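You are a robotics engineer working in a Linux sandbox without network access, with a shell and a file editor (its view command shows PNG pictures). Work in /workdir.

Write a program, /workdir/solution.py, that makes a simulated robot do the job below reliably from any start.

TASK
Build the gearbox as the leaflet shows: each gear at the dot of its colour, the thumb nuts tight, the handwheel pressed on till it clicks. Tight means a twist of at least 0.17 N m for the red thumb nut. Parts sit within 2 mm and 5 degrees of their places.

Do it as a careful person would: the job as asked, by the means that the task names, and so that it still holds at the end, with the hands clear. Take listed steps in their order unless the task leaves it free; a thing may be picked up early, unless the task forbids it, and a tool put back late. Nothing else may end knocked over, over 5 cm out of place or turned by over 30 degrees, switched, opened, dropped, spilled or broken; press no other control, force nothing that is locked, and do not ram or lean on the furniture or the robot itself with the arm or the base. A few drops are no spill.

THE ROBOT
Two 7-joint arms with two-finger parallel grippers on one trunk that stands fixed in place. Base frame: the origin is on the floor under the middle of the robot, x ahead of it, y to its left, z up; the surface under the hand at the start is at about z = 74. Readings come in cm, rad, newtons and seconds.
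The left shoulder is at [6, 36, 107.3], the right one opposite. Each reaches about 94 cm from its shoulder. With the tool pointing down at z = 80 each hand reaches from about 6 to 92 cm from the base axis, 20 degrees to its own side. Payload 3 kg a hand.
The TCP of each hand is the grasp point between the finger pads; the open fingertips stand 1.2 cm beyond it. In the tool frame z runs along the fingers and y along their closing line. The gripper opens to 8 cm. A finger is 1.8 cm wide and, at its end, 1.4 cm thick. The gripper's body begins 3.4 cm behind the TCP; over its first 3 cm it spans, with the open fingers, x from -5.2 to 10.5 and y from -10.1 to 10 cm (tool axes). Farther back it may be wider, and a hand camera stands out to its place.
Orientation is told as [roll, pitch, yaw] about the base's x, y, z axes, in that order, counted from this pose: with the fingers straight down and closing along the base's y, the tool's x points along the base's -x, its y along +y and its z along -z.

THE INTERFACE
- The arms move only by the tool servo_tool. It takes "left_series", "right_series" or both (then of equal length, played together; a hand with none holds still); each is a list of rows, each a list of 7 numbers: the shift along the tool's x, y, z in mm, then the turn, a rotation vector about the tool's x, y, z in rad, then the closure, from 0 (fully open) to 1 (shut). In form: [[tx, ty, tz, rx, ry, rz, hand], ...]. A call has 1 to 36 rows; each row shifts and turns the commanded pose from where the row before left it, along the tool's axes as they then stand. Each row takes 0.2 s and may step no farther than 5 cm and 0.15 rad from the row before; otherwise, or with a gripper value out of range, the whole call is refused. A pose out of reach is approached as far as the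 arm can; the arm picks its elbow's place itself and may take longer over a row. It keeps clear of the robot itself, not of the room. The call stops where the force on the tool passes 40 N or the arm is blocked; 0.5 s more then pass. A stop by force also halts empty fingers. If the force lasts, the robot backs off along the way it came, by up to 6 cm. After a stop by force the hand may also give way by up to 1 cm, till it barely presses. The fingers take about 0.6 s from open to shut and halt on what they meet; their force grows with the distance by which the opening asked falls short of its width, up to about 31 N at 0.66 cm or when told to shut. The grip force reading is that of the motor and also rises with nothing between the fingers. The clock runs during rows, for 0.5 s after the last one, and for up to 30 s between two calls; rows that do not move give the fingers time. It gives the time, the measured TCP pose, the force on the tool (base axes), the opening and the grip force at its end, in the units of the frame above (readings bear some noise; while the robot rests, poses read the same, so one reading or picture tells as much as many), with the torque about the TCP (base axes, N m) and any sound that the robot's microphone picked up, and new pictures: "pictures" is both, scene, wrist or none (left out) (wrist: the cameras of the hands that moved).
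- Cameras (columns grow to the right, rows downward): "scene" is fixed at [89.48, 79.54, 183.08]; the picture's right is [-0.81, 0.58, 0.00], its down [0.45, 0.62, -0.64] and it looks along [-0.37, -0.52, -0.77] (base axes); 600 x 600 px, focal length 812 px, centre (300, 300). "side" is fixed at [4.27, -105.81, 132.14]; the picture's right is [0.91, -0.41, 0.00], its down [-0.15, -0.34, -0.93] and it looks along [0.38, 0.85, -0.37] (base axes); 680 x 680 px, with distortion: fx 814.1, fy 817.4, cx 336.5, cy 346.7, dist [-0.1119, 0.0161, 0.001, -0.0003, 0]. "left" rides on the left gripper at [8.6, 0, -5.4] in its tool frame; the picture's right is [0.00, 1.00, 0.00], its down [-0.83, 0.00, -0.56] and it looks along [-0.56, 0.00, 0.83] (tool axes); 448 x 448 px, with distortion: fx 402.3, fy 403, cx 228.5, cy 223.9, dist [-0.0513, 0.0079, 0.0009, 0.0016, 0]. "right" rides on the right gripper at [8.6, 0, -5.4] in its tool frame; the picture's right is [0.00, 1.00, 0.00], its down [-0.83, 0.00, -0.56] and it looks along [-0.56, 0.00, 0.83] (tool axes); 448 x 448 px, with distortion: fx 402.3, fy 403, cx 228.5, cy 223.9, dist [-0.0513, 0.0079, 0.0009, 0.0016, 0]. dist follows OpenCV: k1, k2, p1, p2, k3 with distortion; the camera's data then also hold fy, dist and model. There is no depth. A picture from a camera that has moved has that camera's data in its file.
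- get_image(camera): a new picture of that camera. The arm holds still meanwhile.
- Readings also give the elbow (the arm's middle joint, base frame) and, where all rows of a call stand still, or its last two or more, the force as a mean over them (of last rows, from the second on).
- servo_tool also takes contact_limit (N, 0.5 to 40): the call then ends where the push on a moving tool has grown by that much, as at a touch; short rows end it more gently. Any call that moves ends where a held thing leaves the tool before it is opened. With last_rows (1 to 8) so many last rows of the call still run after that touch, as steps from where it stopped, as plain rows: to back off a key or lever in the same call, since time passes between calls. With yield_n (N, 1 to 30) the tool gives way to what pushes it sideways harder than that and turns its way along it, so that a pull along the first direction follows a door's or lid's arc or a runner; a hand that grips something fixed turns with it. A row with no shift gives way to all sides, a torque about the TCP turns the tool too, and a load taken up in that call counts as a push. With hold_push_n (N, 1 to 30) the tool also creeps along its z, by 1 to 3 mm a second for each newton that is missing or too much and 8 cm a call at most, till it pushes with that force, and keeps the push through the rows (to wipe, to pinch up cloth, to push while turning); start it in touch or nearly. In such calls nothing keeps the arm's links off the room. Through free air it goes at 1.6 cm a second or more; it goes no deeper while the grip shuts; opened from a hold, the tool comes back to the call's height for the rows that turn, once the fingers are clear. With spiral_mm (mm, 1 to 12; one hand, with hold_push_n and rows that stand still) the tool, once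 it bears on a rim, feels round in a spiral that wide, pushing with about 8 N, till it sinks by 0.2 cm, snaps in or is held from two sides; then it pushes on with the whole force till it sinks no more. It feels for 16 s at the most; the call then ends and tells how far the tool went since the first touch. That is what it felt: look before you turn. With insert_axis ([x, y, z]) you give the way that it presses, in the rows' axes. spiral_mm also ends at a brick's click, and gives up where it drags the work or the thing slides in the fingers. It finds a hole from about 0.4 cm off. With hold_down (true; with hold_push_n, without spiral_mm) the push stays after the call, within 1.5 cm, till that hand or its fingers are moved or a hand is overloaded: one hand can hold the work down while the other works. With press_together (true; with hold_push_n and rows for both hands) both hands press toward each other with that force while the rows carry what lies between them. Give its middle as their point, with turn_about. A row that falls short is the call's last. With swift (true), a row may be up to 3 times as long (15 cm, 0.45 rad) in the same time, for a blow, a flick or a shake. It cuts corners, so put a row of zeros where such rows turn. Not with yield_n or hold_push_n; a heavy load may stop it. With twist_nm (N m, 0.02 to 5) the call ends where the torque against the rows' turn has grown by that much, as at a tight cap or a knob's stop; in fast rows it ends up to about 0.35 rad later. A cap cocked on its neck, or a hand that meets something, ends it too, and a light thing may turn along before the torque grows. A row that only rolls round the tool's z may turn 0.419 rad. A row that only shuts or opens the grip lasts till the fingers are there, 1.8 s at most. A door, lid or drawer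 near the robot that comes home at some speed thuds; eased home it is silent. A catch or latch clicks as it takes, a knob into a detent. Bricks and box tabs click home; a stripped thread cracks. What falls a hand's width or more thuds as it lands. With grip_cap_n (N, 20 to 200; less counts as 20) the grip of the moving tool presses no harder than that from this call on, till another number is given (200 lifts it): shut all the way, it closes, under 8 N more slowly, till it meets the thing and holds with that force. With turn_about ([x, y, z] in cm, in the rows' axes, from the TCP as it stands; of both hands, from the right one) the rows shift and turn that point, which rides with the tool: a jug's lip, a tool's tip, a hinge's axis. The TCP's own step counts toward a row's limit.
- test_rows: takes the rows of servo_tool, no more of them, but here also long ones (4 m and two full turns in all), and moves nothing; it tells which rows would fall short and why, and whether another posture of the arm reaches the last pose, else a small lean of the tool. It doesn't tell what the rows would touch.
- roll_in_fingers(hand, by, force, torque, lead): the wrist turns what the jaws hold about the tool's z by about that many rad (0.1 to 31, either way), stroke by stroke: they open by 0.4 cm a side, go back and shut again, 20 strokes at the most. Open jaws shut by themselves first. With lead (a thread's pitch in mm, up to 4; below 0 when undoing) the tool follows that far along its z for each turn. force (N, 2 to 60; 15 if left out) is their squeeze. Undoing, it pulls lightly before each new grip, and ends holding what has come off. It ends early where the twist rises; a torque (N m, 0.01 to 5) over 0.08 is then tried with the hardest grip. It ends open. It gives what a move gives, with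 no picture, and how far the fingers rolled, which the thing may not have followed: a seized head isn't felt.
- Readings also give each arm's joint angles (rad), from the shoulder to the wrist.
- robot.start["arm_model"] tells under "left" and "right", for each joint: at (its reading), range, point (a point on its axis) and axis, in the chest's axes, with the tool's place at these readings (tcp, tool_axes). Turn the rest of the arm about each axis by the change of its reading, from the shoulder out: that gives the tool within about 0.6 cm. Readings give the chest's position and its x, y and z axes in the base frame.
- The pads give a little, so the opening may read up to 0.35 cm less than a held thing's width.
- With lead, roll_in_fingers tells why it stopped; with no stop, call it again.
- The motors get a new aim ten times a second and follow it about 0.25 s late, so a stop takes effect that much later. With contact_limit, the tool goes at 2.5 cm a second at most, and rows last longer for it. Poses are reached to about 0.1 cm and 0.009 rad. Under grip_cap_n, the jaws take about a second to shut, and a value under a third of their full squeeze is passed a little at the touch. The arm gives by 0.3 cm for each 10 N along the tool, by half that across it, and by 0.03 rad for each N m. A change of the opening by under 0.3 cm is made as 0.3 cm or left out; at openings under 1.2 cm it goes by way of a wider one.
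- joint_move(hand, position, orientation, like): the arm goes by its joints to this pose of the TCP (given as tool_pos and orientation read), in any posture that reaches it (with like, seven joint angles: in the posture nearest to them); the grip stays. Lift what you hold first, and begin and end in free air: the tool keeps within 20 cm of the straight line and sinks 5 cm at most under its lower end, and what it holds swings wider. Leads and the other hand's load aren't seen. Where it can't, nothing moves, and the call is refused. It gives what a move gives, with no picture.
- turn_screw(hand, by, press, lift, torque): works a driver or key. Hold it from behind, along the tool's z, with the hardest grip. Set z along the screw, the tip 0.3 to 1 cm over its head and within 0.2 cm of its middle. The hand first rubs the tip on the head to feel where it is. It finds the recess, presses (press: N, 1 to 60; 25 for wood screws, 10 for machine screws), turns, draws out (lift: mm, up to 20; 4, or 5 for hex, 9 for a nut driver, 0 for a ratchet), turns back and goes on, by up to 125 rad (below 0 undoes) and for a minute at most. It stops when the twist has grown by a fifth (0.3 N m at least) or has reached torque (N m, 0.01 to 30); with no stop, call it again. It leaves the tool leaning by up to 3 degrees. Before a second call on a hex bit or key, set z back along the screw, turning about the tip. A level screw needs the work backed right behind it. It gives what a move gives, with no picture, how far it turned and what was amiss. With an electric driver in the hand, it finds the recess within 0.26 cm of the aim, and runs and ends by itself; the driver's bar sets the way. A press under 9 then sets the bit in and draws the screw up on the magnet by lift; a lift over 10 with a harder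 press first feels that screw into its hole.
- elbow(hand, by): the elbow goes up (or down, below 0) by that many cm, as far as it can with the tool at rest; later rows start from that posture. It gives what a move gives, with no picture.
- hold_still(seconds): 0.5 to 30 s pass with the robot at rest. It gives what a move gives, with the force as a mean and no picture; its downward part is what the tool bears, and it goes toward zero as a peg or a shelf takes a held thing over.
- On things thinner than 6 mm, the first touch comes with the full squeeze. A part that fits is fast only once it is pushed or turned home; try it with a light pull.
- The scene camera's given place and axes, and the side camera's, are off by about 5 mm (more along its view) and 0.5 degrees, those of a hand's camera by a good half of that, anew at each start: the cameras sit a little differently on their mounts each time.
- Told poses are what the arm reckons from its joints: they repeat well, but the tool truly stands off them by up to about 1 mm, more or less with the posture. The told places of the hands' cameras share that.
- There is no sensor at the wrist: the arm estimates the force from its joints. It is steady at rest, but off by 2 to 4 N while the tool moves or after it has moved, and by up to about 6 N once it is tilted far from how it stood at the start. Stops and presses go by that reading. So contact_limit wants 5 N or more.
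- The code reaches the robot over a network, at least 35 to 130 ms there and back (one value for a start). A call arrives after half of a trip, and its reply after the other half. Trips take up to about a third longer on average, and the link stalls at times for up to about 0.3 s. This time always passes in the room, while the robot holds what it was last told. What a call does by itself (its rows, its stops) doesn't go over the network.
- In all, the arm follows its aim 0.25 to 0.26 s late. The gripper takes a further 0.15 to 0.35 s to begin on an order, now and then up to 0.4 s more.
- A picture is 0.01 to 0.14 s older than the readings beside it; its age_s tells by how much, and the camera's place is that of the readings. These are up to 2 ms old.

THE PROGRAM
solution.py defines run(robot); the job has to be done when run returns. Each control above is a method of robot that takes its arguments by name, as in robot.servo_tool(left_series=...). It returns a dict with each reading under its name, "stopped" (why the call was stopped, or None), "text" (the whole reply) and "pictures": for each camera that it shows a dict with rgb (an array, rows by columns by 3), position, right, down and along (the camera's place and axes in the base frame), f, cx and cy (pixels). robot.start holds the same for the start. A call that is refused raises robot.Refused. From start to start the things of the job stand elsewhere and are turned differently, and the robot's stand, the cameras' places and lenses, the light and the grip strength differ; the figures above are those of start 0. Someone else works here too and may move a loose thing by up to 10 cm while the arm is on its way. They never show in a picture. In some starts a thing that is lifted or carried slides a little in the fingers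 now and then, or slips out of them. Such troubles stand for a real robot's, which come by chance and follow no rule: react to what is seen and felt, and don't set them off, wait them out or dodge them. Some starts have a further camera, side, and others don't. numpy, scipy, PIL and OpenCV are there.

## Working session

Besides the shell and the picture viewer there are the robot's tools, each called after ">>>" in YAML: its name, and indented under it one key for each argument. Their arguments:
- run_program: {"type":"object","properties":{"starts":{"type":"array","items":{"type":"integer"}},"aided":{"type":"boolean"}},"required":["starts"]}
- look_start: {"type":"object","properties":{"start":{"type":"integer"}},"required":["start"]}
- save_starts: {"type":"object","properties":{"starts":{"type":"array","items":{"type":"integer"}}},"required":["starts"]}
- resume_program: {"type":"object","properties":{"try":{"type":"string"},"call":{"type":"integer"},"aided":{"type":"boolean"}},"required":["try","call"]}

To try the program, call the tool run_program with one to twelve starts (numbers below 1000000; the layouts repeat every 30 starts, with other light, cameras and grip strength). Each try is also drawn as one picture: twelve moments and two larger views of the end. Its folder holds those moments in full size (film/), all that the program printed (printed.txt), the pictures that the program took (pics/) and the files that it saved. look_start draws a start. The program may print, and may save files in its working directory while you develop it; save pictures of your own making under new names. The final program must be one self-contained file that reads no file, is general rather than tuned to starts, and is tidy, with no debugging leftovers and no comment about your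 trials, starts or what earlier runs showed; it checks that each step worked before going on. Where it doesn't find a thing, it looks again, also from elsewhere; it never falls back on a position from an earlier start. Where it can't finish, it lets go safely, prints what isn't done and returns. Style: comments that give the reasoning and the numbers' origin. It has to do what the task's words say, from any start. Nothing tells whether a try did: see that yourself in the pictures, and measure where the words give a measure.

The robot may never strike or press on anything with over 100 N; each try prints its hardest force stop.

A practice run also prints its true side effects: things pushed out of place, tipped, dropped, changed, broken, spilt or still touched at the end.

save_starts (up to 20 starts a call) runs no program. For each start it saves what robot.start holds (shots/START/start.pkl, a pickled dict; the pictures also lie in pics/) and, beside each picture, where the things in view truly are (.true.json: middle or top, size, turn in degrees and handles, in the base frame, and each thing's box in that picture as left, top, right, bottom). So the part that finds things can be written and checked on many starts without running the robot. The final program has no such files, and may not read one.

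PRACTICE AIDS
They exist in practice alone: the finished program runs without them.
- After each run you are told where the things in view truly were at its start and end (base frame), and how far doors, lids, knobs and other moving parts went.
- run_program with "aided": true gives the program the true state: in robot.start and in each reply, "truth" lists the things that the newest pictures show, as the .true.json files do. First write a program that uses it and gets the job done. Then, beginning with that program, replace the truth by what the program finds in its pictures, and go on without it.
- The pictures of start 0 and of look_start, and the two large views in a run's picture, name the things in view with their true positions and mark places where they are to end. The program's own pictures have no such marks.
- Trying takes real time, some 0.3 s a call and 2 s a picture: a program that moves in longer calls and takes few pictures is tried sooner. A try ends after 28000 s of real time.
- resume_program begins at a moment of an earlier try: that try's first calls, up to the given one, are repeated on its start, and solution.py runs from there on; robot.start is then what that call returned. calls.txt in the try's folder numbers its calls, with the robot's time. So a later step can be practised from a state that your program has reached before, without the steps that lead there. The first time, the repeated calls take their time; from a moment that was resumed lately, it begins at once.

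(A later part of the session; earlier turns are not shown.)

```bash
cd /workdir; cat src/60_job.py
```

```text
# ---------------------------------------------------------------- the job

PRESS = 29  # N; push fits take up to about 25, and a call is stopped at 40
FIRM = 18  # N; as hard as a part can be pushed without sliding in the jaws
LEAD, THREAD = 1.0, 38  # mm a turn and rad in all: six turns take a nut down by 0.6 cm
TWIST = 0.25  # N m; half as much again as the task asks, since the reading is rough
TRIES = 6  # for each part


class Fitter(Hands):
    """Puts the parts into their seats, one after the other."""

    def __init__(self, robot):
        super().__init__(robot)
        self.open_seats, self.upset = list(SEATS), False

    def build(self):
        self.survey()
        for _ in range(TRIES):
            if self.attempt(self.make_room):
                break
        while self.open_seats:
            self.fill(self.open_seats[0])
            del self.open_seats[0]

    def attempt(self, step, *arguments):
        """Gives a step's result, or False after trouble. The next step then takes stock first."""
        try:
            if self.upset:
                self.empty_hands()
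                self.take_stock()
            self.upset = False
            return step(*arguments)
        except Trouble as trouble:
            print(f"Trying again: {trouble}.")
            self.upset = True
            return False

    def fill(self, seat):
        self.link.clicked = False
        # A bearing that won't be pressed into the base lies on the rim: it is lifted off anew.
        if not any(self.attempt(self.fit_part, seat, seat in SEATS[:3] and count % 3 == 2)
                   for count in range(TRIES)):
            raise Trouble(f"the {seat.kind.name} did not go in")

    def fit_part(self, seat, anew):
        arm, thing = self.fetch(seat, anew)
        if arm.load:
            self.insert(arm, seat)
        self.secure(arm, thing, seat)
        self.check(arm, thing, seat)
        return True

    def seat_pose(self, seat):
        return self.base.pose @ pose(seat.place)

    # ------------------------------------------------------------ getting a part

    def loose(self, kind):
        return [thing for thing in self.things if thing.kind is kind and not thing.fitted]

    def on_base(self, thing):
        return np.all(np.abs(apply(inverse(self.base.pose), thing.middle)[:2]) < FLANGE.max(0))

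    def search(self, kind):
        """Looks for a missing part all over the bench, from other places than before."""
        for shift in ((-7, -9), (8, 9), (16, 0), (-12, 12)):
            self.add_parts(self.sweep(shift))
            if self.loose(kind):
                return
        raise Trouble(f"no {kind.name} is to be seen")

    def choose(self, seat, parts=None):
        """The part and the hand that serve a seat best. Parts on the base are in the way."""
        if not self.loose(seat.kind):
            self.search(seat.kind)
        foot = self.seat_pose(seat)[:3, 3]
        parts = parts or self.loose(seat.kind)
        parts = [part for part in parts if self.on_base(part)] or parts

        def guess(pair):  # a cheap first order: how far the arm is stretched or folded
            return (pair[0] is not self.working) * 8 + sum(
                abs(norm((point - pair[0].pivots[0])[:2]) - 52) for point in (pair[1].middle, foot))

        best = (np.inf, *min(product(self.arms, parts), key=guess))
        for arm, part in sorted(product(self.arms, parts), key=guess):
            best = min(best, (self.grasping(arm, part, seat)[0], arm, part), key=lambda b: b[0])
            if best[0] < 6:
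                break
        return best

    def hemmed_in(self, thing):
        """Tells if the gearbox will have grown into the way by the time a part is wanted."""
        beyond = np.abs(apply(inverse(self.base.pose), thing.middle)[:2]) - FLANGE.max(0)
        if norm(np.maximum(beyond, 0)) > 9:  # the palm's half length, less the flange's rim
            return False
        last = max(n for n, seat in enumerate(SEATS) if seat.kind is thing.kind)
        things = self.things
        self.things = things + [Thing(seat.kind.shape, self.seat_pose(seat)) for seat in SEATS[:last]]
        cost = self.choose(SEATS[last], [thing])[0]
        self.things = things
        return cost > DETOUR

    def make_room(self):
        """Moves a part into the open while it can be got at. Gives True if none needs that."""
        thing = next((t for t in self.things if t.kind and self.hemmed_in(t)), None)
        if thing is not None:
            seat = next(seat for seat in SEATS if seat.kind is thing.kind)
            arm = self.choose(seat, [thing])[1]
            self.inspect(arm, thing)
            if self.hemmed_in(thing) and self.take(arm, thing, self.grasping(arm, thing, seat)[1]):
                self.set_down(arm)
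        return thing is None

    def take(self, arm, thing, grasp):
        """Picks a part up. Without a grasp it only pushes it along, and gives False."""
        if grasp is None:
            self.shove(thing)
        else:
            self.pick(arm, thing, grasp)
        return grasp is not None

    def entered(self, thing, seat):
        """Tells if a part stands in the mouth of a seat, as when it left the fingers early."""
        off = thing.pose[:3, 3] - self.seat_pose(seat)[:3, 3]
        return norm(off[:2]) < 0.6 and off[2] < seat.entry + 0.1 and lean_of(thing.pose) < rad(12)

    def fetch(self, seat, anew):
        """Gives a hand and a part that it holds fit for the seat, or that is there already."""
        seen = set()
        for _ in range(12):
            _, arm, thing = self.choose(seat)
            if (arm, thing) not in seen:
                views = self.inspect(arm, thing)
                if self.on_base(thing):  # it might be a fitted one, if the base has been moved
                    self.track_gearbox(arm, views)
            if self.entered(thing, seat) and not anew:
                return arm, thing
            cost, grasp = self.grasping(arm, thing, seat)
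            if cost > DETOUR and (arm, thing) not in seen:  # the close look may change the choice
                seen.add((arm, thing))
                continue
            seen.clear()
            if self.take(arm, thing, grasp):
                if self.placing(arm, arm.grasp, seat)[1] is not None:
                    return arm, thing
                self.set_down(arm)
        raise Trouble(f"the {seat.kind.name} can't be brought upright into a hand")

    # ------------------------------------------------------------ putting it in

    def aligned(self, arm, seat):
        """The tool's pose nearest to the present one with the held part in its seat."""
        yaw = heading(straightened(arm.tool @ arm.grasp, np.zeros(3))[:, 0])
        if seat.kind is PLATE:
            yaw -= wrap(yaw - heading(self.base.pose[:, 0]), np.pi)
        return upright(self.seat_pose(seat)[:3, 3], yaw) @ inverse(arm.grasp)

    def shaft_lean(self, seat, view):
        """How far the tip of the shaft that a bearing or the wheel goes on stands off its axis."""
        if seat.kind not in (BEARING, WHEEL) or seat.place[2] < PLATE_Z:
            return np.zeros(3)
        gear_kind = next(kind for kind in GEARS if POCKETS[kind.colour] == seat.place[:2])
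        tip, straight = tip_of(gear_kind), self.base.pose @ pose([*seat.place[:2], GEAR_Z])
        T = fit(tip, straight, [view], [0.2, 0.2, 0, 0, 0, 0], (10, 6, 4, 2, 2))
        return (T - straight)[:3, 3] * (match(tip, T, [view]) > 0.3)

    @staticmethod
    def touch_down(arm, goal):
        """Goes down till something bears; slowly, as steel on steel makes a sharp knock."""
        arm.move(raised(goal, -0.2), step=0.25, contact_limit=TOUCH)

    def sink(self, arm, goal, near, force=10, spirals=(2.5, 4)):
        """Lowers the part till it bears, and feels round for the hole if that is too early."""
        kind = arm.load.kind

        def high():
            if arm.has_lost_load:
                raise Trouble(f"the {kind.name} has slipped out of the fingers")
            return arm.tool[2, 3] - goal[2, 3] > near

        self.touch_down(arm, goal)
        if high():
            arm.push(force)
        for width in spirals:
            if high():
                arm.feel_round(force, width)
        return not high()

    def sight_seat(self, arm, seat, tool):
        """Brings the part over its seat and measures both. Gives the picture."""
        hover = raised(tool, self.hover(seat))
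        self.travel(arm, hover)
        view = self.look(arm)
        self.regard(arm, view)
        if seat.kind is PLATE:  # it hides the whole base, so the camera has to look past it
            cloud = self.cloud(tool[:3, 3])
            arm.move(max((hover @ pose(EY * step) for step in (6, -6)),
                         key=lambda T: (self.room(arm, T, cloud), -T[0, 3])))
            view = self.look(arm)
            arm.move(hover)
        view = view.past(seat.kind.shape, view.tool @ arm.grasp)
        self.track_gearbox(arm, [view])
        return view

    def lower(self, arm, seat):
        """One try at taking the held part down into its seat; tells if it got there."""
        kind = seat.kind
        _, tool, rise = self.placing(arm, arm.grasp, seat)
        if tool is None:
            raise Trouble(f"the {kind.name} has tipped in the fingers")
        lean = self.shaft_lean(seat, self.sight_seat(arm, seat, tool))
        goal = self.aligned(arm, seat)
        over = pose(lean) @ raised(goal, seat.entry + 0.35)
        if kind in (YELLOW, PINION):
            # Teeth that come in from the side turn the other gear into mesh; from above
            # they would land on it. They overlap at 0.75 cm, the foot still over its bearing.
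            aside = pose(self.base.pose[:3, 0] * 0.55)
            arm.move(aside @ over, aside @ raised(goal, 0.75), contact_limit=TOUCH)
            over = raised(goal, 0.75)
            arm.move(over, step=0.15)
        elif arm.move(over, contact_limit=TOUCH + 2):
            return False
        self.settle(arm, over)
        if kind is BEARING and seat.entry > POCKET_DEPTH:
            # First onto the shaft, which may lean; then with the shaft over the pocket.
            if not self.sink(arm, pose(lean) @ raised(goal, seat.entry - 0.3), 0.13, 10, (2,)):
                return False
            arm.move(raised(goal, arm.tool[2, 3] - goal[2, 3]), step=0.15)
            for force in (10, FIRM, FIRM):
                if arm.tool[2, 3] - goal[2, 3] > 0.2:
                    arm.push(force, goal[:3, 3])
            return True  # it binds on the shaft, so there is no taking it off again
        # A bearing stops in the mouth of its pocket, too little under the rim to tell;
        # feeling round there would only drag the loose base along.
        spirals = {BEARING: (), NUT: (2,)}.get(kind, (2.5, 4))
        return self.sink(arm, raised(goal, rise), seat.home, FIRM if kind is WHEEL else 10, spirals)

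    def insert(self, arm, seat):
        for _ in range(3):
            if self.lower(arm, seat):
                return
            self.lift(arm, self.hover(seat))
        raise Trouble(f"the {seat.kind.name} won't go down into its seat")

    # ------------------------------------------------------------ making it fast

    def secure(self, arm, thing, seat):
        """Screws or presses a part home if it needs that, and leaves the hand over it."""
        if seat.kind is NUT:
            self.screw(arm, thing, seat)
        if arm.load:
            self.ease(arm)
            self.let_go(arm, seat.kind)
        if seat.kind in (BEARING, WHEEL):
            self.press(arm, thing, seat)

    @staticmethod
    def ease(arm):
        """Takes a push off gently, so that the hand doesn't spring aside."""
        if arm.reading("wrist_force")[2] > 7:
            arm.push(3, rows=5)

    def press(self, arm, thing, seat, turned=False):
        """Pushes a bearing or the wheel home with the fingertips, astride its shaft."""
        view = self.look(arm)
        self.track_gearbox(arm, [view])
        # Only the pinion's shaft stands up between the fingers.
        lean = self.shaft_lean(seat, view) * (seat.kind is BEARING and seat.entry > 1.5)
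        top = self.seat_pose(seat)[:3, 3] + UP * (0.7 if seat.kind is BEARING else 1.25)
        yaw, gap = heading(-arm.tool[:, 0]), 1.2 if seat.kind is BEARING else 2.7
        # The wheel's pin has to stand in the gap between the fingers.
        yaws = (heading(thing.pose[:, 0]) + rad(90 * turned + np.r_[-15:16:15, 165:196:15])
                if seat.kind is WHEEL else yaw + rad(np.arange(0, 360, 15)))
        cloud = self.cloud(top, [thing])
        cloud = cloud[norm((cloud - top)[:, :2], axis=1) > 0.7]
        goals = [pose(top + UP * 1.2, tool_axes(way)) for way in yaws]
        goal = min(goals, key=lambda T: abs(wrap(heading(-T[:, 0]) - yaw)) + (
            self.strain(arm, raised(T, 0.3), gap, cloud) if self.reaches(arm, T) else np.inf))
        arm.set_jaws(gap)
        if abs(wrap(heading(-goal[:, 0]) - yaw)) > 0.3 or norm((arm.tool - goal)[:2, 3]) > 2:
            self.travel(arm, raised(goal, HOVER))
        over = pose(lean) @ raised(goal, seat.entry + (0.4 if seat.kind is BEARING else 1.5))
        arm.move(over, contact_limit=TOUCH + 2)
        self.settle(arm, over)
        self.touch_down(arm, pose(lean) @ goal)
        if seat.kind is WHEEL and arm.tool[2, 3] - goal[2, 3] > 1.25 and not turned:
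            self.back_off(arm, raised(goal, HOVER + 2))  # a finger has met the pin after all
            return self.press(arm, thing, seat, turned=True)
        if norm(lean) > 0.15:
            arm.push(10, goal[:3, 3])
        arm.push(PRESS, rows=9)
        for width in (1.5, 3):  # on the rim, the pads drag it round
            if arm.tool[2, 3] - goal[2, 3] > (0.22 if seat.kind is BEARING else 0.4):
                self.ease(arm)
                arm.feel_round(PRESS, width)
                arm.push(PRESS, rows=9)
        for _ in range(2):  # 0.1 cm more is 3 N more, in case the force reads high
            if seat.kind is WHEEL and not self.link.clicked:
                arm.move(raised(arm.tool, -0.1))
        LOG('PRESSED', seat.kind.name, arm.tool[:3, 3] - goal[:3, 3], self.link.clicked)
        arm.move(pose(arm.give(PRESS) + UP) @ arm.tool, step=0.35)
        self.back_off(arm, raised(goal, HOVER + 2))
        arm.set_jaws(seat.kind.width + JAW_ROOM + 1)

    def screw(self, arm, thing, seat):
        """Runs a nut down its stud, till the twist has risen to TWIST for the second time."""
        if not arm.load:
            tool = self.placing(arm, inverse(pose(UP * (NUT.hold + NUT.depth), DOWN)), seat)[1]
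            if tool is None:
                raise Trouble("there is no room to grasp the nut on its stud")
            tool = raised(tool, thing.pose[2, 3] - self.seat_pose(seat)[2, 3])
            self.grip(arm, thing, inverse(tool) @ thing.pose)
        # The robot's own long strokes swing the hand far round; single strokes keep it near.
        cloud, start, wrist = self.cloud(arm.tool[:3, 3]), arm.tool, arm.joints[6]
        roomy = all(clearance(raised(start, -0.6) @ upright([0, 0, 0], spin), 0, cloud)[1] > 0.8
                    for spin in rad(np.arange(0, 360, 15)))
        turned, rises, hard = 0, 0, False
        while turned < 2 * THREAD and rises < 2:
            # After a rise, the hardest grip: in a light one the pads ride over the lobes.
            by, force = (1.0, 60) if hard else (15 if roomy else STROKE, 15)
            stopped = self.link.call("roll_in_fingers", hand=arm.name, by=by, force=force,
                                     lead=LEAD, torque=TWIST)["stopped"] or ""
            hard = "torque asked for" in stopped
            turned, rises = turned + by, rises + hard
            arm.set_jaws(NUT.width + JAW_ROOM + 0.2)
            arm.roll_wrist(wrist)
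            if stopped and not hard:
                break
            if not roomy:  # many short calls would let the hand wander
                arm.move(raised(start, arm.tool[2, 3] - start[2, 3]))
        self.let_go(arm, NUT)
        if rises < 2:
            raise Trouble(f"turning a nut: {stopped or 'it keeps turning'}")

    def check(self, arm, thing, seat):
        """Looks from two sides whether a part is in its seat, and if so books it as fitted."""
        kind, foot = seat.kind, self.seat_pose(seat)[:3, 3]
        thing.pose = upright(foot, heading(thing.pose[:, 0]))
        views = [self.look(arm)]
        way = heading(-arm.tool[:, 0])
        way -= np.sign(wrap(way - arm.bearing_to(foot))) * rad(55)
        views.append(self.view(arm, thing.middle, way, rad(52), 20 + kind.shape.radius, thing))
        self.track_gearbox(arm, views)
        there = upright(self.seat_pose(seat)[:3, 3], heading(thing.pose[:, 0]))
        spread = [0.2, 0.2, 0.3, 0.03, 0.03, 0.2]
        T = polish(kind, fit(kind.shape, there, views, spread, (10, 6, 4)), views, spread)
        off = apply(T, kind.shape.middle) - apply(there, kind.shape.middle)
        LOG('SITS', kind.name, off, np.degrees(lean_of(T)).round(1), round(overlap(kind.shape, T, views), 2), round(match(kind.shape, T, views, 1.5), 2))
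        thing.pose = T
        # Gears stand loosely till the plate is on. The heights read true to 0.05 cm, and
        # only a bearing can stick a little short of its seat.
        if not (match(kind.shape, T, views, 1.5) > 0.3 and lean_of(T) < rad(10)
                and norm(off[:2]) < (0.4 if kind in GEARS else 0.3)
                and -0.3 < off[2] < (0.13 if kind is BEARING else 0.24)):
            raise Trouble(f"the {kind.name} is not in its seat")
        if kind is WHEEL and not self.link.clicked:
            raise Trouble("the handwheel has not clicked")
        thing.pose, thing.fitted = self.seat_pose(seat) if kind is PLATE else there, True

    # ------------------------------------------------------------ clearing up

    def empty_hands(self):
        """Sets down what a hand still holds. Jaws that lost a part may have shut on a stud."""
        for arm in self.arms:
            if arm.load:
                arm.set_jaws(0)
                if arm.has_lost_load:
                    self.let_go(arm, arm.load.kind)
                else:
                    self.lift(arm, max(0.0, CRUISE - arm.tool[2, 3]))
                    self.set_down(arm)

    def withdraw(self):
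        """Leaves the hands empty and clear of the work."""
        for step in (self.empty_hands, lambda: self.working and self.park(self.working)):
            try:
                step()
            except Trouble as trouble:
                print(f"While clearing up: {trouble}.")


def run(robot):
    fitter = Fitter(robot)
    try:
        fitter.build()
    except Exception as trouble:  # whatever it is, the hands must let go safely
        print(f"Giving up: {trouble}.")
    fitter.withdraw()
    missing = ", ".join(seat.kind.name for seat in fitter.open_seats)
    print(f"Not fitted: {missing}." if missing else "The gearbox is built.")
```

```bash
cd /workdir; cat src/30_arm.py src/40_bench.py
```

```text
# ---------------------------------------------------------------- the arms

PARKING = np.array([36, 52, BENCH_Z + 34])  # for the idle left hand: before its shoulder


class Trouble(Exception):
    """A step did not work; the text says what was seen or felt."""


class Refusal(Trouble):
    """The robot would not make a move."""


class Link:
    """Calls the robot's controls, keeps the latest readings and listens for a click."""

    def __init__(self, robot):
        self.robot, self.readings, self.clicked = robot, robot.start, False

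    def call(self, control, **arguments):
        try:
            self.readings = getattr(self.robot, control)(**arguments)
        except self.robot.Refused as refusal:
            raise Refusal(f"{control} was refused: {refusal}") from None
        self.clicked |= any("heard" in line and ("snap" in line or "click" in line)
                            for line in self.readings["text"].splitlines())
        return self.readings


def tool_axes(yaw, pitch=0.0):
    """Fingers down, camera behind them as seen along yaw; pitch lifts the camera."""
    return turn(UP * yaw) @ turn(EY * pitch) @ DOWN


class Arm:
    def __init__(self, link, name):
        self.link, self.name, self.side = link, name, 1 if name == "left" else -1
        start = link.readings
        model = start["arm_model"][name]
        chest = pose(start["chest position"], np.array(start["chest axes"]).T)
        self.first_joints, self.limits = np.array(model["at"]), np.array(model["range"])
        self.pivots = apply(chest, model["point"])
        self.axes = unit(np.array(model["axis"]) @ chest[:3, :3].T)
        self.first_tool = chest @ pose(model["tcp"], np.array(model["tool_axes"]).T)
        self.eye = Eye(start["pictures"][name], self.tool)
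        self.closure, self.level = 0.0, BENCH_Z  # level: the bench's height as this arm sees it
        self.load, self.grasp = None, None  # the thing it holds, and its pose in the tool
        self.barred = []  # tool poses that the robot has refused to go to

    def reading(self, what):
        return np.array(self.link.readings[f"{self.name}_{what}"], float)

    @property
    def tool(self):
        axes = Rotation.from_euler("xyz", self.reading("orientation")).as_matrix() @ DOWN
        return pose(self.reading("tool_pos"), axes)

    @property
    def opening(self):
        return float(self.reading("grip_width"))

    @property
    def joints(self):
        return self.reading("joint angles")

    @property
    def has_lost_load(self):
        return self.opening < self.load.kind.width / 2

    def bearing_to(self, point):
        return heading(point - self.pivots[0])

    def forward(self, joints):
        """The tool's pose at these joint angles, with the joints' pivots and axes."""
        T, pivots, axes = np.eye(4), [], []
        for pivot, axis, angle in zip(self.pivots, self.axes, joints - self.first_joints):
            pivots.append(apply(T, pivot))
            axes.append(T[:3, :3] @ axis)
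            spin = turn(axis * angle)
            T = T @ pose(pivot - spin @ pivot, spin)
        return T @ self.first_tool, np.array(pivots), np.array(axes)

    def may_go(self, T):
        """False near a refused pose, and within two hands' widths of the parked hand."""
        return norm(T[:2, 3] - PARKING[:2] * [1, -self.side]) > 26 and not any(
            norm((T - bar)[:2, 3]) < 4 and norm((T - bar)[:3, :3]) < 0.7 for bar in self.barred)

    def solve(self, T):
        """Joint angles for a tool pose with the elbow straight up; None if out of reach."""
        if not self.may_go(T):
            return None
        way = self.bearing_to(T[:3, 3])
        level = turn(swing(T[:3, 2], -UP)) @ T[:3, :3] @ DOWN
        middle = self.limits.mean(1)
        roll = middle[6] + wrap(self.side * (heading(level[:, 0]) - way) - middle[6])
        joints = self.refine(np.array([-self.side * way, 0.4, 0, 1.8, 0, 0.94, roll]), T)
        return joints if self.room_in(joints) > 0.05 else None

    def refine(self, joints, T):
        """Newton's steps from these joint angles to those of a tool pose (NaN if they fail)."""
        for _ in range(20):
            now, pivots, axes = self.forward(joints)
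            miss = np.r_[(T[:3, 3] - now[:3, 3]) / 50, turn_of(T[:3, :3] @ now[:3, :3].T)]
            if np.abs(miss).max() < 2e-4:
                return joints
            slopes = np.vstack([np.cross(axes, now[:3, 3] - pivots).T / 50, axes.T])
            slopes[:, 2] = 0  # the third joint would lean the elbow
            step = np.linalg.solve(slopes.T @ slopes + 1e-4 * np.eye(7), slopes.T @ miss)
            joints = joints + step * min(1, 0.4 / np.abs(step).max())
        return np.full(7, np.nan)

    def room_in(self, joints):
        """How far the joints are from their limits. A nearly straight elbow counts as one."""
        return min(np.min(joints - self.limits[:, 0]), np.min(self.limits[:, 1] - joints),
                   joints[3] - 0.62)

    def rows(self, *poses, step=2.5):
        """Rows that lead the tool in straight lines through the poses."""
        rows, last = [], self.tool
        for goal in poses:
            first, shift = last, goal[:3, 3] - last[:3, 3]
            spin = turn_of(goal[:3, :3] @ last[:3, :3].T)
            count = int(max(norm(shift) / step, norm(spin) / 0.12)) + 1
            for share in np.arange(1, count + 1) / count:
                now = pose(first[:3, 3] + share * shift, turn(share * spin) @ first[:3, :3])
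                change, last = inverse(last) @ now, now
                rows.append([*10 * change[:3, 3], *turn_of(change[:3, :3]), self.closure])
        return rows

    def still(self, count):
        return [[0.0] * 6 + [self.closure]] * count

    def servo(self, rows, **options):
        """Plays rows; gives the reason if they were stopped."""
        for first in range(0, len(rows), 36):
            series = {f"{self.name}_series": np.array(rows[first:first + 36], float).tolist()}
            stopped = self.link.call("servo_tool", **series, **options)["stopped"]
            if stopped:
                return stopped
        return None

    def move(self, *poses, step=2.5, **options):
        return self.servo(self.rows(*poses, step=step), **options)

    def give(self, force):
        """A push makes the arm yield away from its shoulder, by a measured 0.009 cm a newton."""
        return 0.009 * force * unit((self.tool[:3, 3] - self.pivots[0]) * [1, 1, 0])

    def push(self, force, over=None, rows=7):
        """Presses straight down with that force, and steers the TCP over a point meanwhile."""
        axes, place = self.tool[:3, :3], self.tool[:3, 3]
        shift = 0 if over is None else (over - place) * [1, 1, 0]
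        shift = shift - self.give(force - self.reading("wrist_force")[2])
        steering = [[*10 * shift @ axes / 3, 0, 0, 0, self.closure]] * 3
        self.servo(steering + self.still(rows - 3), hold_push_n=force,
                   insert_axis=(-axes[2]).tolist())

    def roll_wrist(self, angle):
        """Rolls the tool till the last joint has that angle, or is just clear of its stop."""
        angle = np.clip(angle, *self.limits[6] + [0.2, -0.2])
        spin = (angle - self.joints[6]) * (self.axes[6] @ self.first_tool[:3, 2])
        self.move(*[self.tool @ upright([0, 0, 0], spin * share) for share in (1 / 3, 2 / 3, 1)])

    def feel_round(self, force, width):
        """Lets the robot search for a hole in a spiral of that width (mm)."""
        return self.servo(self.still(4), hold_push_n=force, spiral_mm=width,
                          insert_axis=(-self.tool[2, :3]).tolist())

    def jump(self, T, joints):
        """Goes by the joints, which also puts the elbow back up."""
        angles = Rotation.from_matrix(T[:3, :3] @ DOWN).as_euler("xyz")
        return self.link.call("joint_move", hand=self.name, position=T[:3, 3].tolist(),
                              orientation=angles.tolist(), like=joints.tolist())["stopped"]

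    def set_jaws(self, opening):
        self.closure = float(np.clip(1 - opening / 8, 0, 1))
        self.servo(self.still(1))

    def look(self):
        picture = self.link.robot.get_image(camera=self.name)["pictures"][self.name]
        return View(self.eye, picture, self.tool, self.opening)

# ---------------------------------------------------------------- the bench and ways over it

HAND_BOXES = [  # in the tool's frame: palm, the block on its back, camera, stalk, wrist
    ([-3.1, -10.2, -10.5], [3.1, 10.2, -3.4]), ([-5.3, -2.2, -8.6], [-3.0, 2.2, -3.9]),
    ([6.5, -2.2, -9.0], [10.7, 2.2, -4.1]), ([3.0, -1.2, -10.5], [8.0, 1.2, -5.5]),
    ([-6.5, -6.5, -28.0], [6.5, 6.5, -10.5])]
CORNERS = np.array(list(product((0, 1), repeat=3)))
CRUISE = BENCH_Z + 15  # a carried gear then passes over the finished gearbox


def gaps(boxes, tool, cloud, floor=BENCH_Z):
    """Each box's distance from the bench top and a cloud of points (below 0: overlap)."""
    low, high = np.array(boxes, float).transpose(1, 0, 2)[:, :, None]
    over_bench = apply(tool, low + CORNERS * (high - low))[..., 2].min(1) - floor
    local = apply(inverse(tool), cloud)
    local = local[np.all((local > low.min(0) - 3) & (local < high.max(0) + 3), axis=1)]
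    outside = np.maximum(low - local, local - high)
    apart = norm(np.maximum(outside, 0), axis=2) + np.minimum(outside.max(2), 0)
    return np.minimum(apart.min(1, initial=3.0), over_bench)


def clearance(tool, opening, cloud):
    """The room round the fingers and round the rest of the hand."""
    return gaps([*finger_boxes(opening)], tool, cloud).min(), gaps(HAND_BOXES, tool, cloud).min()


def backed(tool, distance):
    return tool @ pose([0, 0, -distance])


class Bench:
    """What is known to stand on the bench, and how the arms get about between it."""

    def __init__(self, robot):
        self.link = Link(robot)
        self.arms = [Arm(self.link, name) for name in ("left", "right")]
        self.things, self.base, self.leaflet, self.plan = [], None, None, None
        self.working = None

    def cloud(self, near=None, without=()):
        clouds = [thing.cloud for thing in self.things if thing not in without
                  and all(thing is not arm.load for arm in self.arms)]
        cloud = np.concatenate([np.zeros((0, 3)), *clouds])
        return cloud if near is None else cloud[norm((cloud - near)[:, :2], axis=1) < 24]

    def room(self, arm, tool, cloud):
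        """The least gap round the hand and what it carries."""
        boxes = [*finger_boxes(arm.opening), *HAND_BOXES]
        if arm.load:
            own = apply(arm.grasp, arm.load.shape.cloud)
            boxes.append((own.min(0), own.max(0)))
        return gaps(boxes, tool, cloud).min()

    def route(self, arm, goal):
        """Up, across by the joints, and down: the lowest such way that is clear."""
        cloud, here = self.cloud(), arm.tool
        tight = min(2.0, self.room(arm, here, cloud) - 0.2, self.room(arm, goal, cloud) - 0.2)
        need = max(tight, 1.0)  # however tight its ends, the way across must have room
        for height in (0, CRUISE, CRUISE + 6, CRUISE + 12, CRUISE + 19):
            top, over = (raised(T, max(0.0, height - T[2, 3])) for T in (here, goal))
            first, last = arm.refine(arm.joints, top), arm.solve(over)
            if last is None or not arm.room_in(first) > -0.1:
                continue
            count = int(np.abs(last - first).max() / 0.05) + 2
            across = [arm.forward(joints)[0] for joints in np.linspace(first, last, count)]
            upward = [raised(T, rise) for T, end in ((here, top), (goal, over))
                      for rise in np.arange(2.0, end[2, 3] - T[2, 3], 2.0)]
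            if (all(self.room(arm, T, cloud) >= need for T in across)
                    and all(self.room(arm, T, cloud) >= tight for T in upward)):
                return top, over, last
        raise Trouble(f"no clear way for the {arm.name} hand")

    def travel(self, arm, goal):
        """Takes a hand through free air, after the other one has got out of the way."""
        if self.working not in (None, arm):
            self.park(self.working)
        self.working = arm
        top, over, joints = self.route(arm, goal)
        stopped = top[2, 3] > arm.tool[2, 3] + 0.2 and arm.move(top)
        if not stopped and arm.tool[2, 3] < top[2, 3] - 0.7:
            arm.roll_wrist(arm.joints[6])
            stopped = "it can't rise"
        try:
            stopped = stopped or self.swing_to(arm, over, joints)
        except Refusal:  # the robot's own body is in the way
            arm.barred.append(goal)
            raise
        stopped = stopped or over[2, 3] > goal[2, 3] + 0.05 and arm.move(goal)
        if stopped:
            raise Trouble(f"the {arm.name} hand was stopped on its way: {stopped}")

    def swing_to(self, arm, goal, joints, splits=3):
        """A joint move; the robot refuses wide arcs, so those are made in halves."""
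        try:
            return arm.jump(goal, joints)
        except Refusal:
            if not splits:
                raise
        half = (arm.joints + joints) / 2
        return (self.swing_to(arm, arm.forward(half)[0], half, splits - 1)
                or self.swing_to(arm, goal, joints, splits - 1))

    def park(self, arm):
        self.travel(arm, pose(PARKING * [1, arm.side, 1], tool_axes(0)))
        self.working = None

    # ------------------------------------------------------------ looking

    def look(self, arm):
        view = arm.look()
        view.base = self.base and self.base.pose
        return view

    @staticmethod
    def aimed(arm, point, way, slope, distance):
        """The tool's pose at which its camera looks at point, along way and down by slope."""
        along = arm.eye.mount[:3, 2]
        axes = tool_axes(way, slope - np.arcsin(along[2]))
        return pose(point - axes @ (arm.eye.mount[:3, 3] + distance * along), axes)

    def view(self, arm, point, way, slope=rad(52), distance=20.0, subject=None):
        """Takes a picture of a point, from as near the wished-for side as there is room."""
        cloud, others = self.cloud(point), self.cloud(point, [subject])
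        others = others[others[:, 2] > point[2]] - point
        options = []
        for aside, steeper, farther in product((0, 20, -20, 40, -40, 65, -65), (0, 12, -12, 24),
                                               (0, 4, 9)):
            T = self.aimed(arm, point, way + rad(aside), slope + rad(steeper), distance + farther)
            sight = unit(apply(T, arm.eye.mount[:3, 3]) - point)
            hidden = np.any(norm(np.cross(others, sight), axis=1) < 1.0) and subject is not None
            options.append((abs(aside) / 20 + abs(steeper) / 12 + farther / 4 + 3 * hidden, T))
        for _, T in sorted(options, key=lambda option: option[0]):
            if arm.solve(T) is not None and self.room(arm, T, cloud) > 2.0:
                self.travel(arm, T)
                return self.look(arm)
        raise Trouble(f"the {arm.name} camera can't get a view of {np.round(point)}")

    def sweep(self, shift=(0, 0)):
        """Overlapping pictures of the whole bench, from over the height of the leaflet."""
        views = []
        for arm, columns in zip(self.arms, ((52, 34, 16), (-38, -20, -2))):
            for number, y in enumerate(columns):
                for x in (54, 38, 22)[::-1 if number % 2 else 1]:
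                    T = self.aimed(arm, np.r_[np.add([x, y], shift), BENCH_Z + 40], 0, rad(70), 0)
                    if arm.solve(T) is not None:
                        self.travel(arm, T)
                        views.append(self.look(arm))
        return views

    def survey(self):
        """Finds the fixed things, calibrates both cameras on the base, and lists the parts."""
        for arm in self.arms:
            arm.move(raised(arm.tool, max(0.0, PARKING[2] - arm.tool[2, 3])))
        self.park(self.arms[1])
        views = self.sweep()
        for arm in self.arms:
            arm.eye.balance([view for view in views if view.eye is arm.eye])
        base = find_base(views)
        if base is None:
            views += self.sweep((8, 9))
            base = find_base(views)
        if base is None:
            raise Trouble("the base's three dots are nowhere to be seen")
        self.base, self.leaflet = Thing(BASE, base, fitted=True), find_leaflet(views, base)
        self.things = [self.base, *filter(None, [self.leaflet])]
        for arm in self.arms[::-1]:
            self.calibrate(arm)
        self.list_loose(views)

    def list_loose(self, views):
        """Brings the list of loose things up to date with these views."""
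        for view in views:
            view.base = self.base.pose
        self.plan = Plan(views, BENCH_Z)

        def still_there(part):
            near = showing(views, part.middle, 3)
            return likeness(part.kind, fit(part.shape, part.pose, near, np.divide(LEVEL, 3),
                                           (4, 3, 2)), near) > LIKELY + 0.1

        self.things = [thing for thing in self.things if thing.fitted or thing is self.leaflet
                       or thing.kind and still_there(thing)]
        self.things += find_racks(views)
        self.add_parts(views)

    def missing(self, kind):
        return kind.count - sum(thing.kind is kind for thing in self.things)

    def add_parts(self, views):
        for kind in filter(self.missing, KINDS):
            known = [thing for thing in self.things if thing.kind is kind]
            self.things += find_parts(kind, views, self.open_to_parts, known)[:self.missing(kind)]

    def look_round(self, point):
        """Close views of a place from four sides, for what hides or lies oddly there."""
        arm = min(self.arms, key=lambda arm: norm(arm.pivots[0] - point))
        return [self.view(arm, point, arm.bearing_to(point) + rad(aside), rad(58), 28)
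                for aside in (-75, -30, 30, 75)]

    def take_stock(self):
        """Looks over the whole bench anew. A part that is missed may be in the gearbox."""
        views = self.sweep()
        near = showing(views, self.base.middle)
        if match(BASE, self.base.pose, near, 3) < 0.35:
            self.shift_gearbox(find_moved_base(views, self.base.pose) @ inverse(self.base.pose))
        self.list_loose(views)
        if any(map(self.missing, KINDS)):
            self.add_parts(self.look_round(self.base.middle))

    def shift_gearbox(self, change):
        change = upright(change[:3, 3], heading(change[:, 0]))  # else rounding errors would grow
        for thing in self.things:
            if thing.fitted:
                thing.pose = change @ thing.pose

    def track_gearbox(self, arm, views):
        """Follows the base, which slides a little when pushed, by its outline or the plate's."""
        self.shift_gearbox(pose(UP * (arm.level - self.base.pose[2, 3])))
        covered = any(thing.fitted and thing.kind is PLATE for thing in self.things)
        mark, was = (PLATE_OUTLINE, PLATE_Z) if covered else (BASE, 0)
        was = raised(self.base.pose, was)
        T = fit(mark, was, views, [0.3, 0.3, 0, 0, 0, 0.02], (14, 8, 5, 3, 2))
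        if match(mark, T, views, 1.5) < 0.25:
            raise Trouble("the gearbox is not where it was")
        if not covered:  # the dots are truer than the outline
            T = fit(DOTS, T, views, [0.05, 0.05, 0, 0, 0, 0.002], (3, 2))
        self.shift_gearbox(T @ inverse(was))

    def open_to_parts(self, point):
        """False on and behind the leaflet, whose drawings have the parts' colours."""
        if self.leaflet is None:
            return True
        _, along, before = apply(inverse(self.leaflet.pose), point)
        return abs(along) > 23 or before > 1.0

    def calibrate(self, arm):
        """Finds how the camera sits on the hand, from views of the dots from all round."""
        dots = apply(self.base.pose, [0, 3.6, BLOCK_TOP])
        way, views = arm.bearing_to(dots), []
        for aside, slope, distance, offset in (
                (0, 56, 28, (-5, 6)), (0, 56, 28, (-5, -6)), (0, 36, 24, (0, 0)),
                (0, 76, 20, (0, 0)), (65, 56, 20, (3, 0)), (30, 56, 18, (-2, 0)),
                (-35, 56, 18, (2, 0)), (-80, 56, 20, (-2, 0))):
            looking = way + arm.side * rad(aside)
            point = dots + turn(UP * looking) @ [*offset, 0]
            views.append(self.view(arm, point, looking, rad(slope), distance))
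        self.base.pose = fit(DOTS, self.base.pose, views, [1, 1, 0.1, 0, 0, 0.1],
                             (14, 10, 6, 4, 3, 2, 2), [0.3, 0.3, 0.3, 0.01, 0.01, 0.01])
        arm.level = self.base.pose[2, 3]
        if match(DOTS, self.base.pose, views, 1.5) < 0.5:
            raise Trouble(f"the {arm.name} camera's pictures of the base don't agree")
```

```bash
cd /workdir; cat src/00_head.py src/10_shapes.py
```

```text
"""Builds the rewinder gearbox in the order of its leaflet.

Bearings into the base; blue, yellow and orange gear; spacers; top plate; bearings into
the plate; thumb nuts; handwheel. Everything is found with the two hand cameras, by
fitting the parts' outlines to the pictures. Each part is looked at before the grasp, in
the fingers, and again where it was put.

Lengths are in cm, angles in rad and forces in N, all in the base frame. A pose is a
4 x 4 matrix. The parts' sizes were measured in calibrated close-up pictures.
"""
from copy import copy
from dataclasses import dataclass
from functools import cached_property
from itertools import combinations, product

import cv2
import numpy as np
from scipy.spatial import cKDTree
from scipy.spatial.transform import Rotation

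# ---------------------------------------------------------------- geometry

EX, EY, UP = np.eye(3)
DOWN = np.diag([-1.0, 1.0, -1.0])  # the tool's axes at orientation [0, 0, 0]
BENCH_Z = 74.0  # as told for the surface; the base's dots correct it for each arm
rad = np.radians
norm = np.linalg.norm


def turn(vector):
    return cv2.Rodrigues(np.asarray(vector, float))[0]


def turn_of(matrix):
    return Rotation.from_matrix(matrix).as_rotvec()


def swing(a, b):
    """The smallest turn, as a vector, that takes the direction a into b."""
    axis = np.cross(a, b)
    if norm(axis) < 1e-9:
        return np.zeros(3) if a @ b > 0 else np.pi * unit(np.cross(a, [0.6, 0.8, 0.1]))
    return unit(axis) * np.arctan2(norm(axis), a @ b)


def unit(v):
    return v / np.maximum(norm(v, axis=-1, keepdims=True), 1e-12)


def wrap(angle, period=2 * np.pi):
    return (angle + period / 2) % period - period / 2


def heading(v):
    return np.arctan2(v[1], v[0])


def pose(place=(0, 0, 0), axes=None):
    T = np.eye(4)
    T[:3, 3] = place
    if axes is not None:
        T[:3, :3] = axes
    return T


def upright(place, yaw=0.0):
    return pose(place, turn(UP * yaw))


def inverse(T):
    return pose(-T[:3, :3].T @ T[:3, 3], T[:3, :3].T)


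def apply(T, points):
    return np.asarray(points, float) @ T[:3, :3].T + T[:3, 3]


def raised(T, height):
    return pose(UP * height) @ T


def lean_of(T):
    """Angle between a pose's z axis and the vertical."""
    return np.arccos(np.clip(T[2, 2], -1, 1))


def circle(radius, count=40, centre=(0, 0)):
    a = np.arange(count) * 2 * np.pi / count
    return np.c_[np.cos(a), np.sin(a)] * radius + centre


def at_height(ring, z):
    return np.c_[ring, np.full(len(ring), z)]

# ---------------------------------------------------------------- the things of the job

def toothed(count, profile):
    """A ring that repeats a profile of (share of the pitch, radius) pairs."""
    share, radius = np.tile(np.array(profile, float), (count, 1)).T
    a = (np.repeat(np.arange(count), len(profile)) + share) * 2 * np.pi / count
    return np.c_[np.cos(a), np.sin(a)] * radius[:, None]


def teeth(count, radius):
    """A gear's rim, with a tooth on the x axis."""
    return toothed(count, [(-0.3, radius - 0.39), (-0.09, radius), (0.09, radius),
                           (0.3, radius - 0.39)])


def lobes(count, outer, inner):
    """A knob's rim, with a lobe on the x axis."""
    share = np.arange(6) / 6
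    return toothed(count, np.c_[share, inner + (outer - inner) * np.cos(np.pi * share) ** 2])


def polygon(corners):
    """A ring through the corners, in steps short enough to follow the lens's bending."""
    pairs = zip(np.array(corners, float), np.roll(corners, -1, 0))
    return np.concatenate([np.linspace(a, b, int(norm(b - a) / 0.5) + 1, endpoint=False)
                           for a, b in pairs])


def mirrored(quarter, centre=(0, 0)):
    """The ring that has these corners (from the x axis to the y axis) in each quadrant."""
    half = list(quarter) + [(-x, y) for x, y in quarter[::-1]]
    return polygon(half + [(-x, -y) for x, y in half]) + centre


class Shape:
    """Prisms along a thing's own z axis: (colour, from z, to z, outline, holes...).

    Prisms of colour None can't be told from their background and only count as
    obstacles. An insert is a disc of another colour on both ends of the thing.
    """

    def __init__(self, *prisms, insert=None):
        self.prisms, self.insert = {}, insert
        walls, tops = {}, []
        for colour, low, high, *rings in prisms:
            self.prisms.setdefault(colour, []).append(
                [np.array([at_height(ring, z) for z in sorted({low, high})]) for ring in rings])
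            levels = np.linspace(low, high, int((high - low) / 0.4 + 1.99))
            walls.setdefault(colour, []).extend(at_height(r, z) for r in rings for z in levels)
            rim = rings[0].astype(np.float32)
            grid = product(*[np.arange(a + 0.3, b, 0.6) for a, b in zip(rim.min(0), rim.max(0))])
            tops += [(*p, high) for p in grid if cv2.pointPolygonTest(rim, p, False) > 0]
        self.prisms.pop(None, None)
        self.walls = {colour: np.concatenate(points) for colour, points in walls.items()}
        self.cloud = np.concatenate([*self.walls.values(), np.reshape(tops, (-1, 3))])
        self.ends = self.cloud[:, 2].min(), self.cloud[:, 2].max()
        self.middle = UP * np.mean(self.ends)
        self.radius = norm(self.cloud - self.middle, axis=1).max()

    def facing_insert(self, viewpoint):
        """The insert's ring as seen from a point in the thing's own frame (may be empty)."""
        beyond = viewpoint[2] - self.middle[2]
        if self.insert is None or abs(beyond) < np.ptp(self.ends):
            return np.zeros((0, 3))
        return at_height(self.insert, self.ends[int(beyond > 0)])


def gear(colour, length, *levels):
    """Journals of radius 0.37 at both ends, a collar between, and the toothed levels."""
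    return Shape((colour, 0, length, circle(0.37, 20)), (colour, 0.6, 3.3, circle(0.57, 20)),
                 *[(colour, *level) for level in levels])


# The base's frame: origin on the bench, x from the blue dot to the orange, dots toward +y.
POCKETS = {"blue": (-3.85, 0), "yellow": (0, 0), "orange": (3.85, 0)}
STUDS = list(product((-7.8, 7.8), (-2.7, 2.7)))
BLOCK_TOP, STUD_TOP, POCKET_DEPTH = 1.9, 6.6, 0.4
FLANGE, BLOCK = mirrored([(11, 5.4)]), mirrored([(9.6, 4.38)])
DOT_PRISMS = [(colour, BLOCK_TOP, BLOCK_TOP, circle(0.45, 24, (x, 3.6)))
              for colour, (x, _) in POCKETS.items()]
DOTS = Shape(*DOT_PRISMS)
# The base's walls mirror the bench, so only its two top faces count as grey.
BASE = Shape(*DOT_PRISMS, ("grey", 0.5, 0.5, FLANGE), ("grey", BLOCK_TOP, BLOCK_TOP, BLOCK),
             (None, 0, 0.5, FLANGE), (None, 0.5, BLOCK_TOP, BLOCK),
             *[(None, BLOCK_TOP, STUD_TOP, circle(0.3, 8, stud)) for stud in STUDS])
PLATE_RINGS = [mirrored([(9.2, 3.58), (8.98, 3.8), (6.62, 3.8), (6.4, 3.58), (6.4, 1.9)]),
               *[circle(0.36, 16, stud) for stud in STUDS]]
PLATE_OUTLINE = Shape(("teal", 0, 0.7, PLATE_RINGS[0]))  # bearings and nuts cover its holes
RACK_TOP = 1.4
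RACKS = [Shape(("rack", 0, RACK_TOP, mirrored([(11.1, 3.5)]))),
         Shape(("rack", 0, RACK_TOP, mirrored([(10.1, 4.8)])),
               *[(None, RACK_TOP, 2.3, circle(0.25, 6, (x, y)))
                 for x in (-8.1, -2.7, 2.7, 8.1) for y in (-2.4, 2.4)]),
         Shape(("rack", 0, RACK_TOP, mirrored([(7.5, 4.8)]))),
         Shape(("rack", 0, RACK_TOP, mirrored([(8.4, 4.2), (7.2, 4.2), (7.2, 0.6)])))]
# The leaflet is an A3 sheet that leans back by 30 degrees; origin mid-way on its lower edge.
SHEET = mirrored([(14.85, 21)], (14.85, 0))
LEAFLET = Shape(("grey", 0, 0, SHEET), (None, -8, 0, SHEET))
LEAFLET_SLOPE = pose(UP * 0.3, turn(-EY * rad(60)))


@dataclass(eq=False)
class Kind:
    name: str
    count: int
    shape: Shape
    area: tuple  # least and most cm2 of its colour that a camera can see
    order: int  # it looks the same so many times in a turn (0: round)
    leans: tuple  # degrees by which it may lean when at rest
    width: float  # across the place where it is gripped
    hold: float  # height of that place over its foot
    depth: float  # how far that place lies beyond the TCP
    slant: float  # degrees by which the hand may lean while it fits the part

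    @property
    def colour(self):
        return next(iter(self.shape.prisms))


BEARING = Kind("bearing", 6, Shape(("seal", 0.68, 0.68, circle(0.92, 32), circle(0.6, 24)),
                                   (None, 0, 0.7, circle(1.1, 20))),
               (0.4, 3.0), 0, (0, 30), 2.2, 0.5, 0.97, 8)
BLUE = Kind("blue gear", 1, gear("blue", 4.65, (0.95, 1.92, teeth(26, 2.77))),
            (8, 34), 26, (0, 21, 131), 0.74, 4.15, 0.7, 24)
YELLOW = Kind("yellow gear", 1, gear("yellow", 4.68, (0.95, 2.1, teeth(12, 1.37)),
                                     (2.13, 3.1, teeth(26, 2.77))),
              (8, 34), 26, (0, 41, 147), 0.74, 4.15, 0.7, 24)
PINION = Kind("orange pinion", 1, gear("orange", 5.72, (2.13, 3.1, teeth(12, 1.37))),
              (2.5, 12), 12, (0, 64, 90, 110), 0.74, 4.9, 0.3, 50)
SPACER = Kind("spacer", 4, Shape(("white", 0, 3.2, circle(0.7, 24))),
              (1.2, 7), 0, (0, 65, 90), 1.4, 2.45, 0.45, 50)
PLATE = Kind("top plate", 1, Shape(
    ("teal", 0, 0.3, *PLATE_RINGS, *[circle(0.68, 24, p) for p in POCKETS.values()]),
    ("teal", 0.3, 0.7, *PLATE_RINGS, *[circle(1.12, 24, p) for p in POCKETS.values()])),
    (25, 110), 2, (0,), 3.8, 0.35, 0.75, 14)
NUT = Kind("thumb nut", 4, Shape(("red", 0, 0.41, circle(0.69, 24)),
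                                 ("red", 0.41, 1.5, lobes(8, 1.21, 1.06)), insert=circle(0.42, 16)),
           (2.2, 7), 8, (0, 30, 60, 90, 120, 150, 180), 2.3, 0.95, 0.6, 4)
WHEEL = Kind("handwheel", 1, Shape(("green", 0, 1.25, lobes(10, 2.09, 1.88)),
                                   ("green", 1.25, 2.78, circle(0.44, 20, (1.2, 0)))),
             (5, 21), 1, (0, 25, 90, 150), 4.0, 0.7, 0.75, 8)
KINDS = [BEARING, BLUE, YELLOW, PINION, SPACER, PLATE, NUT, WHEEL]


@dataclass(eq=False)
class Thing:
    shape: Shape
    pose: np.ndarray
    kind: Kind = None  # None for what stands fixed
    fitted: bool = False  # it is in its place in the gearbox

    @property
    def middle(self):
        return apply(self.pose, self.shape.middle)

    @property
    def cloud(self):
        return apply(self.pose, self.shape.cloud)


@dataclass(eq=False)
class Seat:
    kind: Kind
    place: tuple  # of the part's foot, in the base's frame
    entry: float  # on its way down, the part can first meet something this far over it
    home: float  # a part that gets this near to it may be let go


def tip_of(gear_kind):
    """The chamfered top of a gear's shaft, which is all that shows over the plate."""
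    top, colour = gear_kind.shape.ends[1], gear_kind.colour
    return Shape((colour, top - 0.55, top - 0.05, circle(0.38, 20)),
                 (colour, top, top, circle(0.32, 20)))


# The stack: a shaft's collar rests on its bearing, the spacers on the block, the plate on
# the spacers, the nuts on the plate, and the wheel just over the pinion's top bearing.
GEARS = [BLUE, YELLOW, PINION]
GEAR_Z, PLATE_Z = BLOCK_TOP - POCKET_DEPTH + 0.1, BLOCK_TOP + 3.2
SEATS = [
    *[Seat(BEARING, (*p, BLOCK_TOP - POCKET_DEPTH), POCKET_DEPTH, 0.6) for p in POCKETS.values()],
    *[Seat(kind, (*POCKETS[kind.colour], GEAR_Z), 0.6 if kind is BLUE else 1.0, 0.3)
      for kind in GEARS],
    *[Seat(SPACER, (*stud, BLOCK_TOP), STUD_TOP - BLOCK_TOP, 0.6) for stud in STUDS],
    Seat(PLATE, (0, 0, PLATE_Z), GEAR_Z + PINION.shape.ends[1] - PLATE_Z, 0.3),
    *[Seat(BEARING, (*POCKETS[kind.colour], PLATE_Z + 0.3),
           GEAR_Z + kind.shape.ends[1] - PLATE_Z - 0.3, 0) for kind in GEARS],
    *[Seat(NUT, (*STUDS[n], PLATE_Z + 0.7), STUD_TOP - PLATE_Z - 0.7, 0.67) for n in (0, 3, 1, 2)],
    Seat(WHEEL, (*POCKETS["orange"], PLATE_Z + 1.29), 1.0, 0.65)]


def finger_boxes(opening):
    """Both fingers in the tool's frame, each a pad and a stem that slants outward."""
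    for near, far, wide, top, bottom in ((0, 1.4, 0.9, -0.7, 1.2), (0.7, 2.0, 1.0, -1.7, -0.6),
                                         (1.2, 2.7, 1.05, -3.4, -1.7)):
        for side in (1, -1):
            a, b = sorted(side * (opening / 2 + d) for d in (near, far))
            yield np.array([-wide, a, top]), np.array([wide, b, bottom])
```

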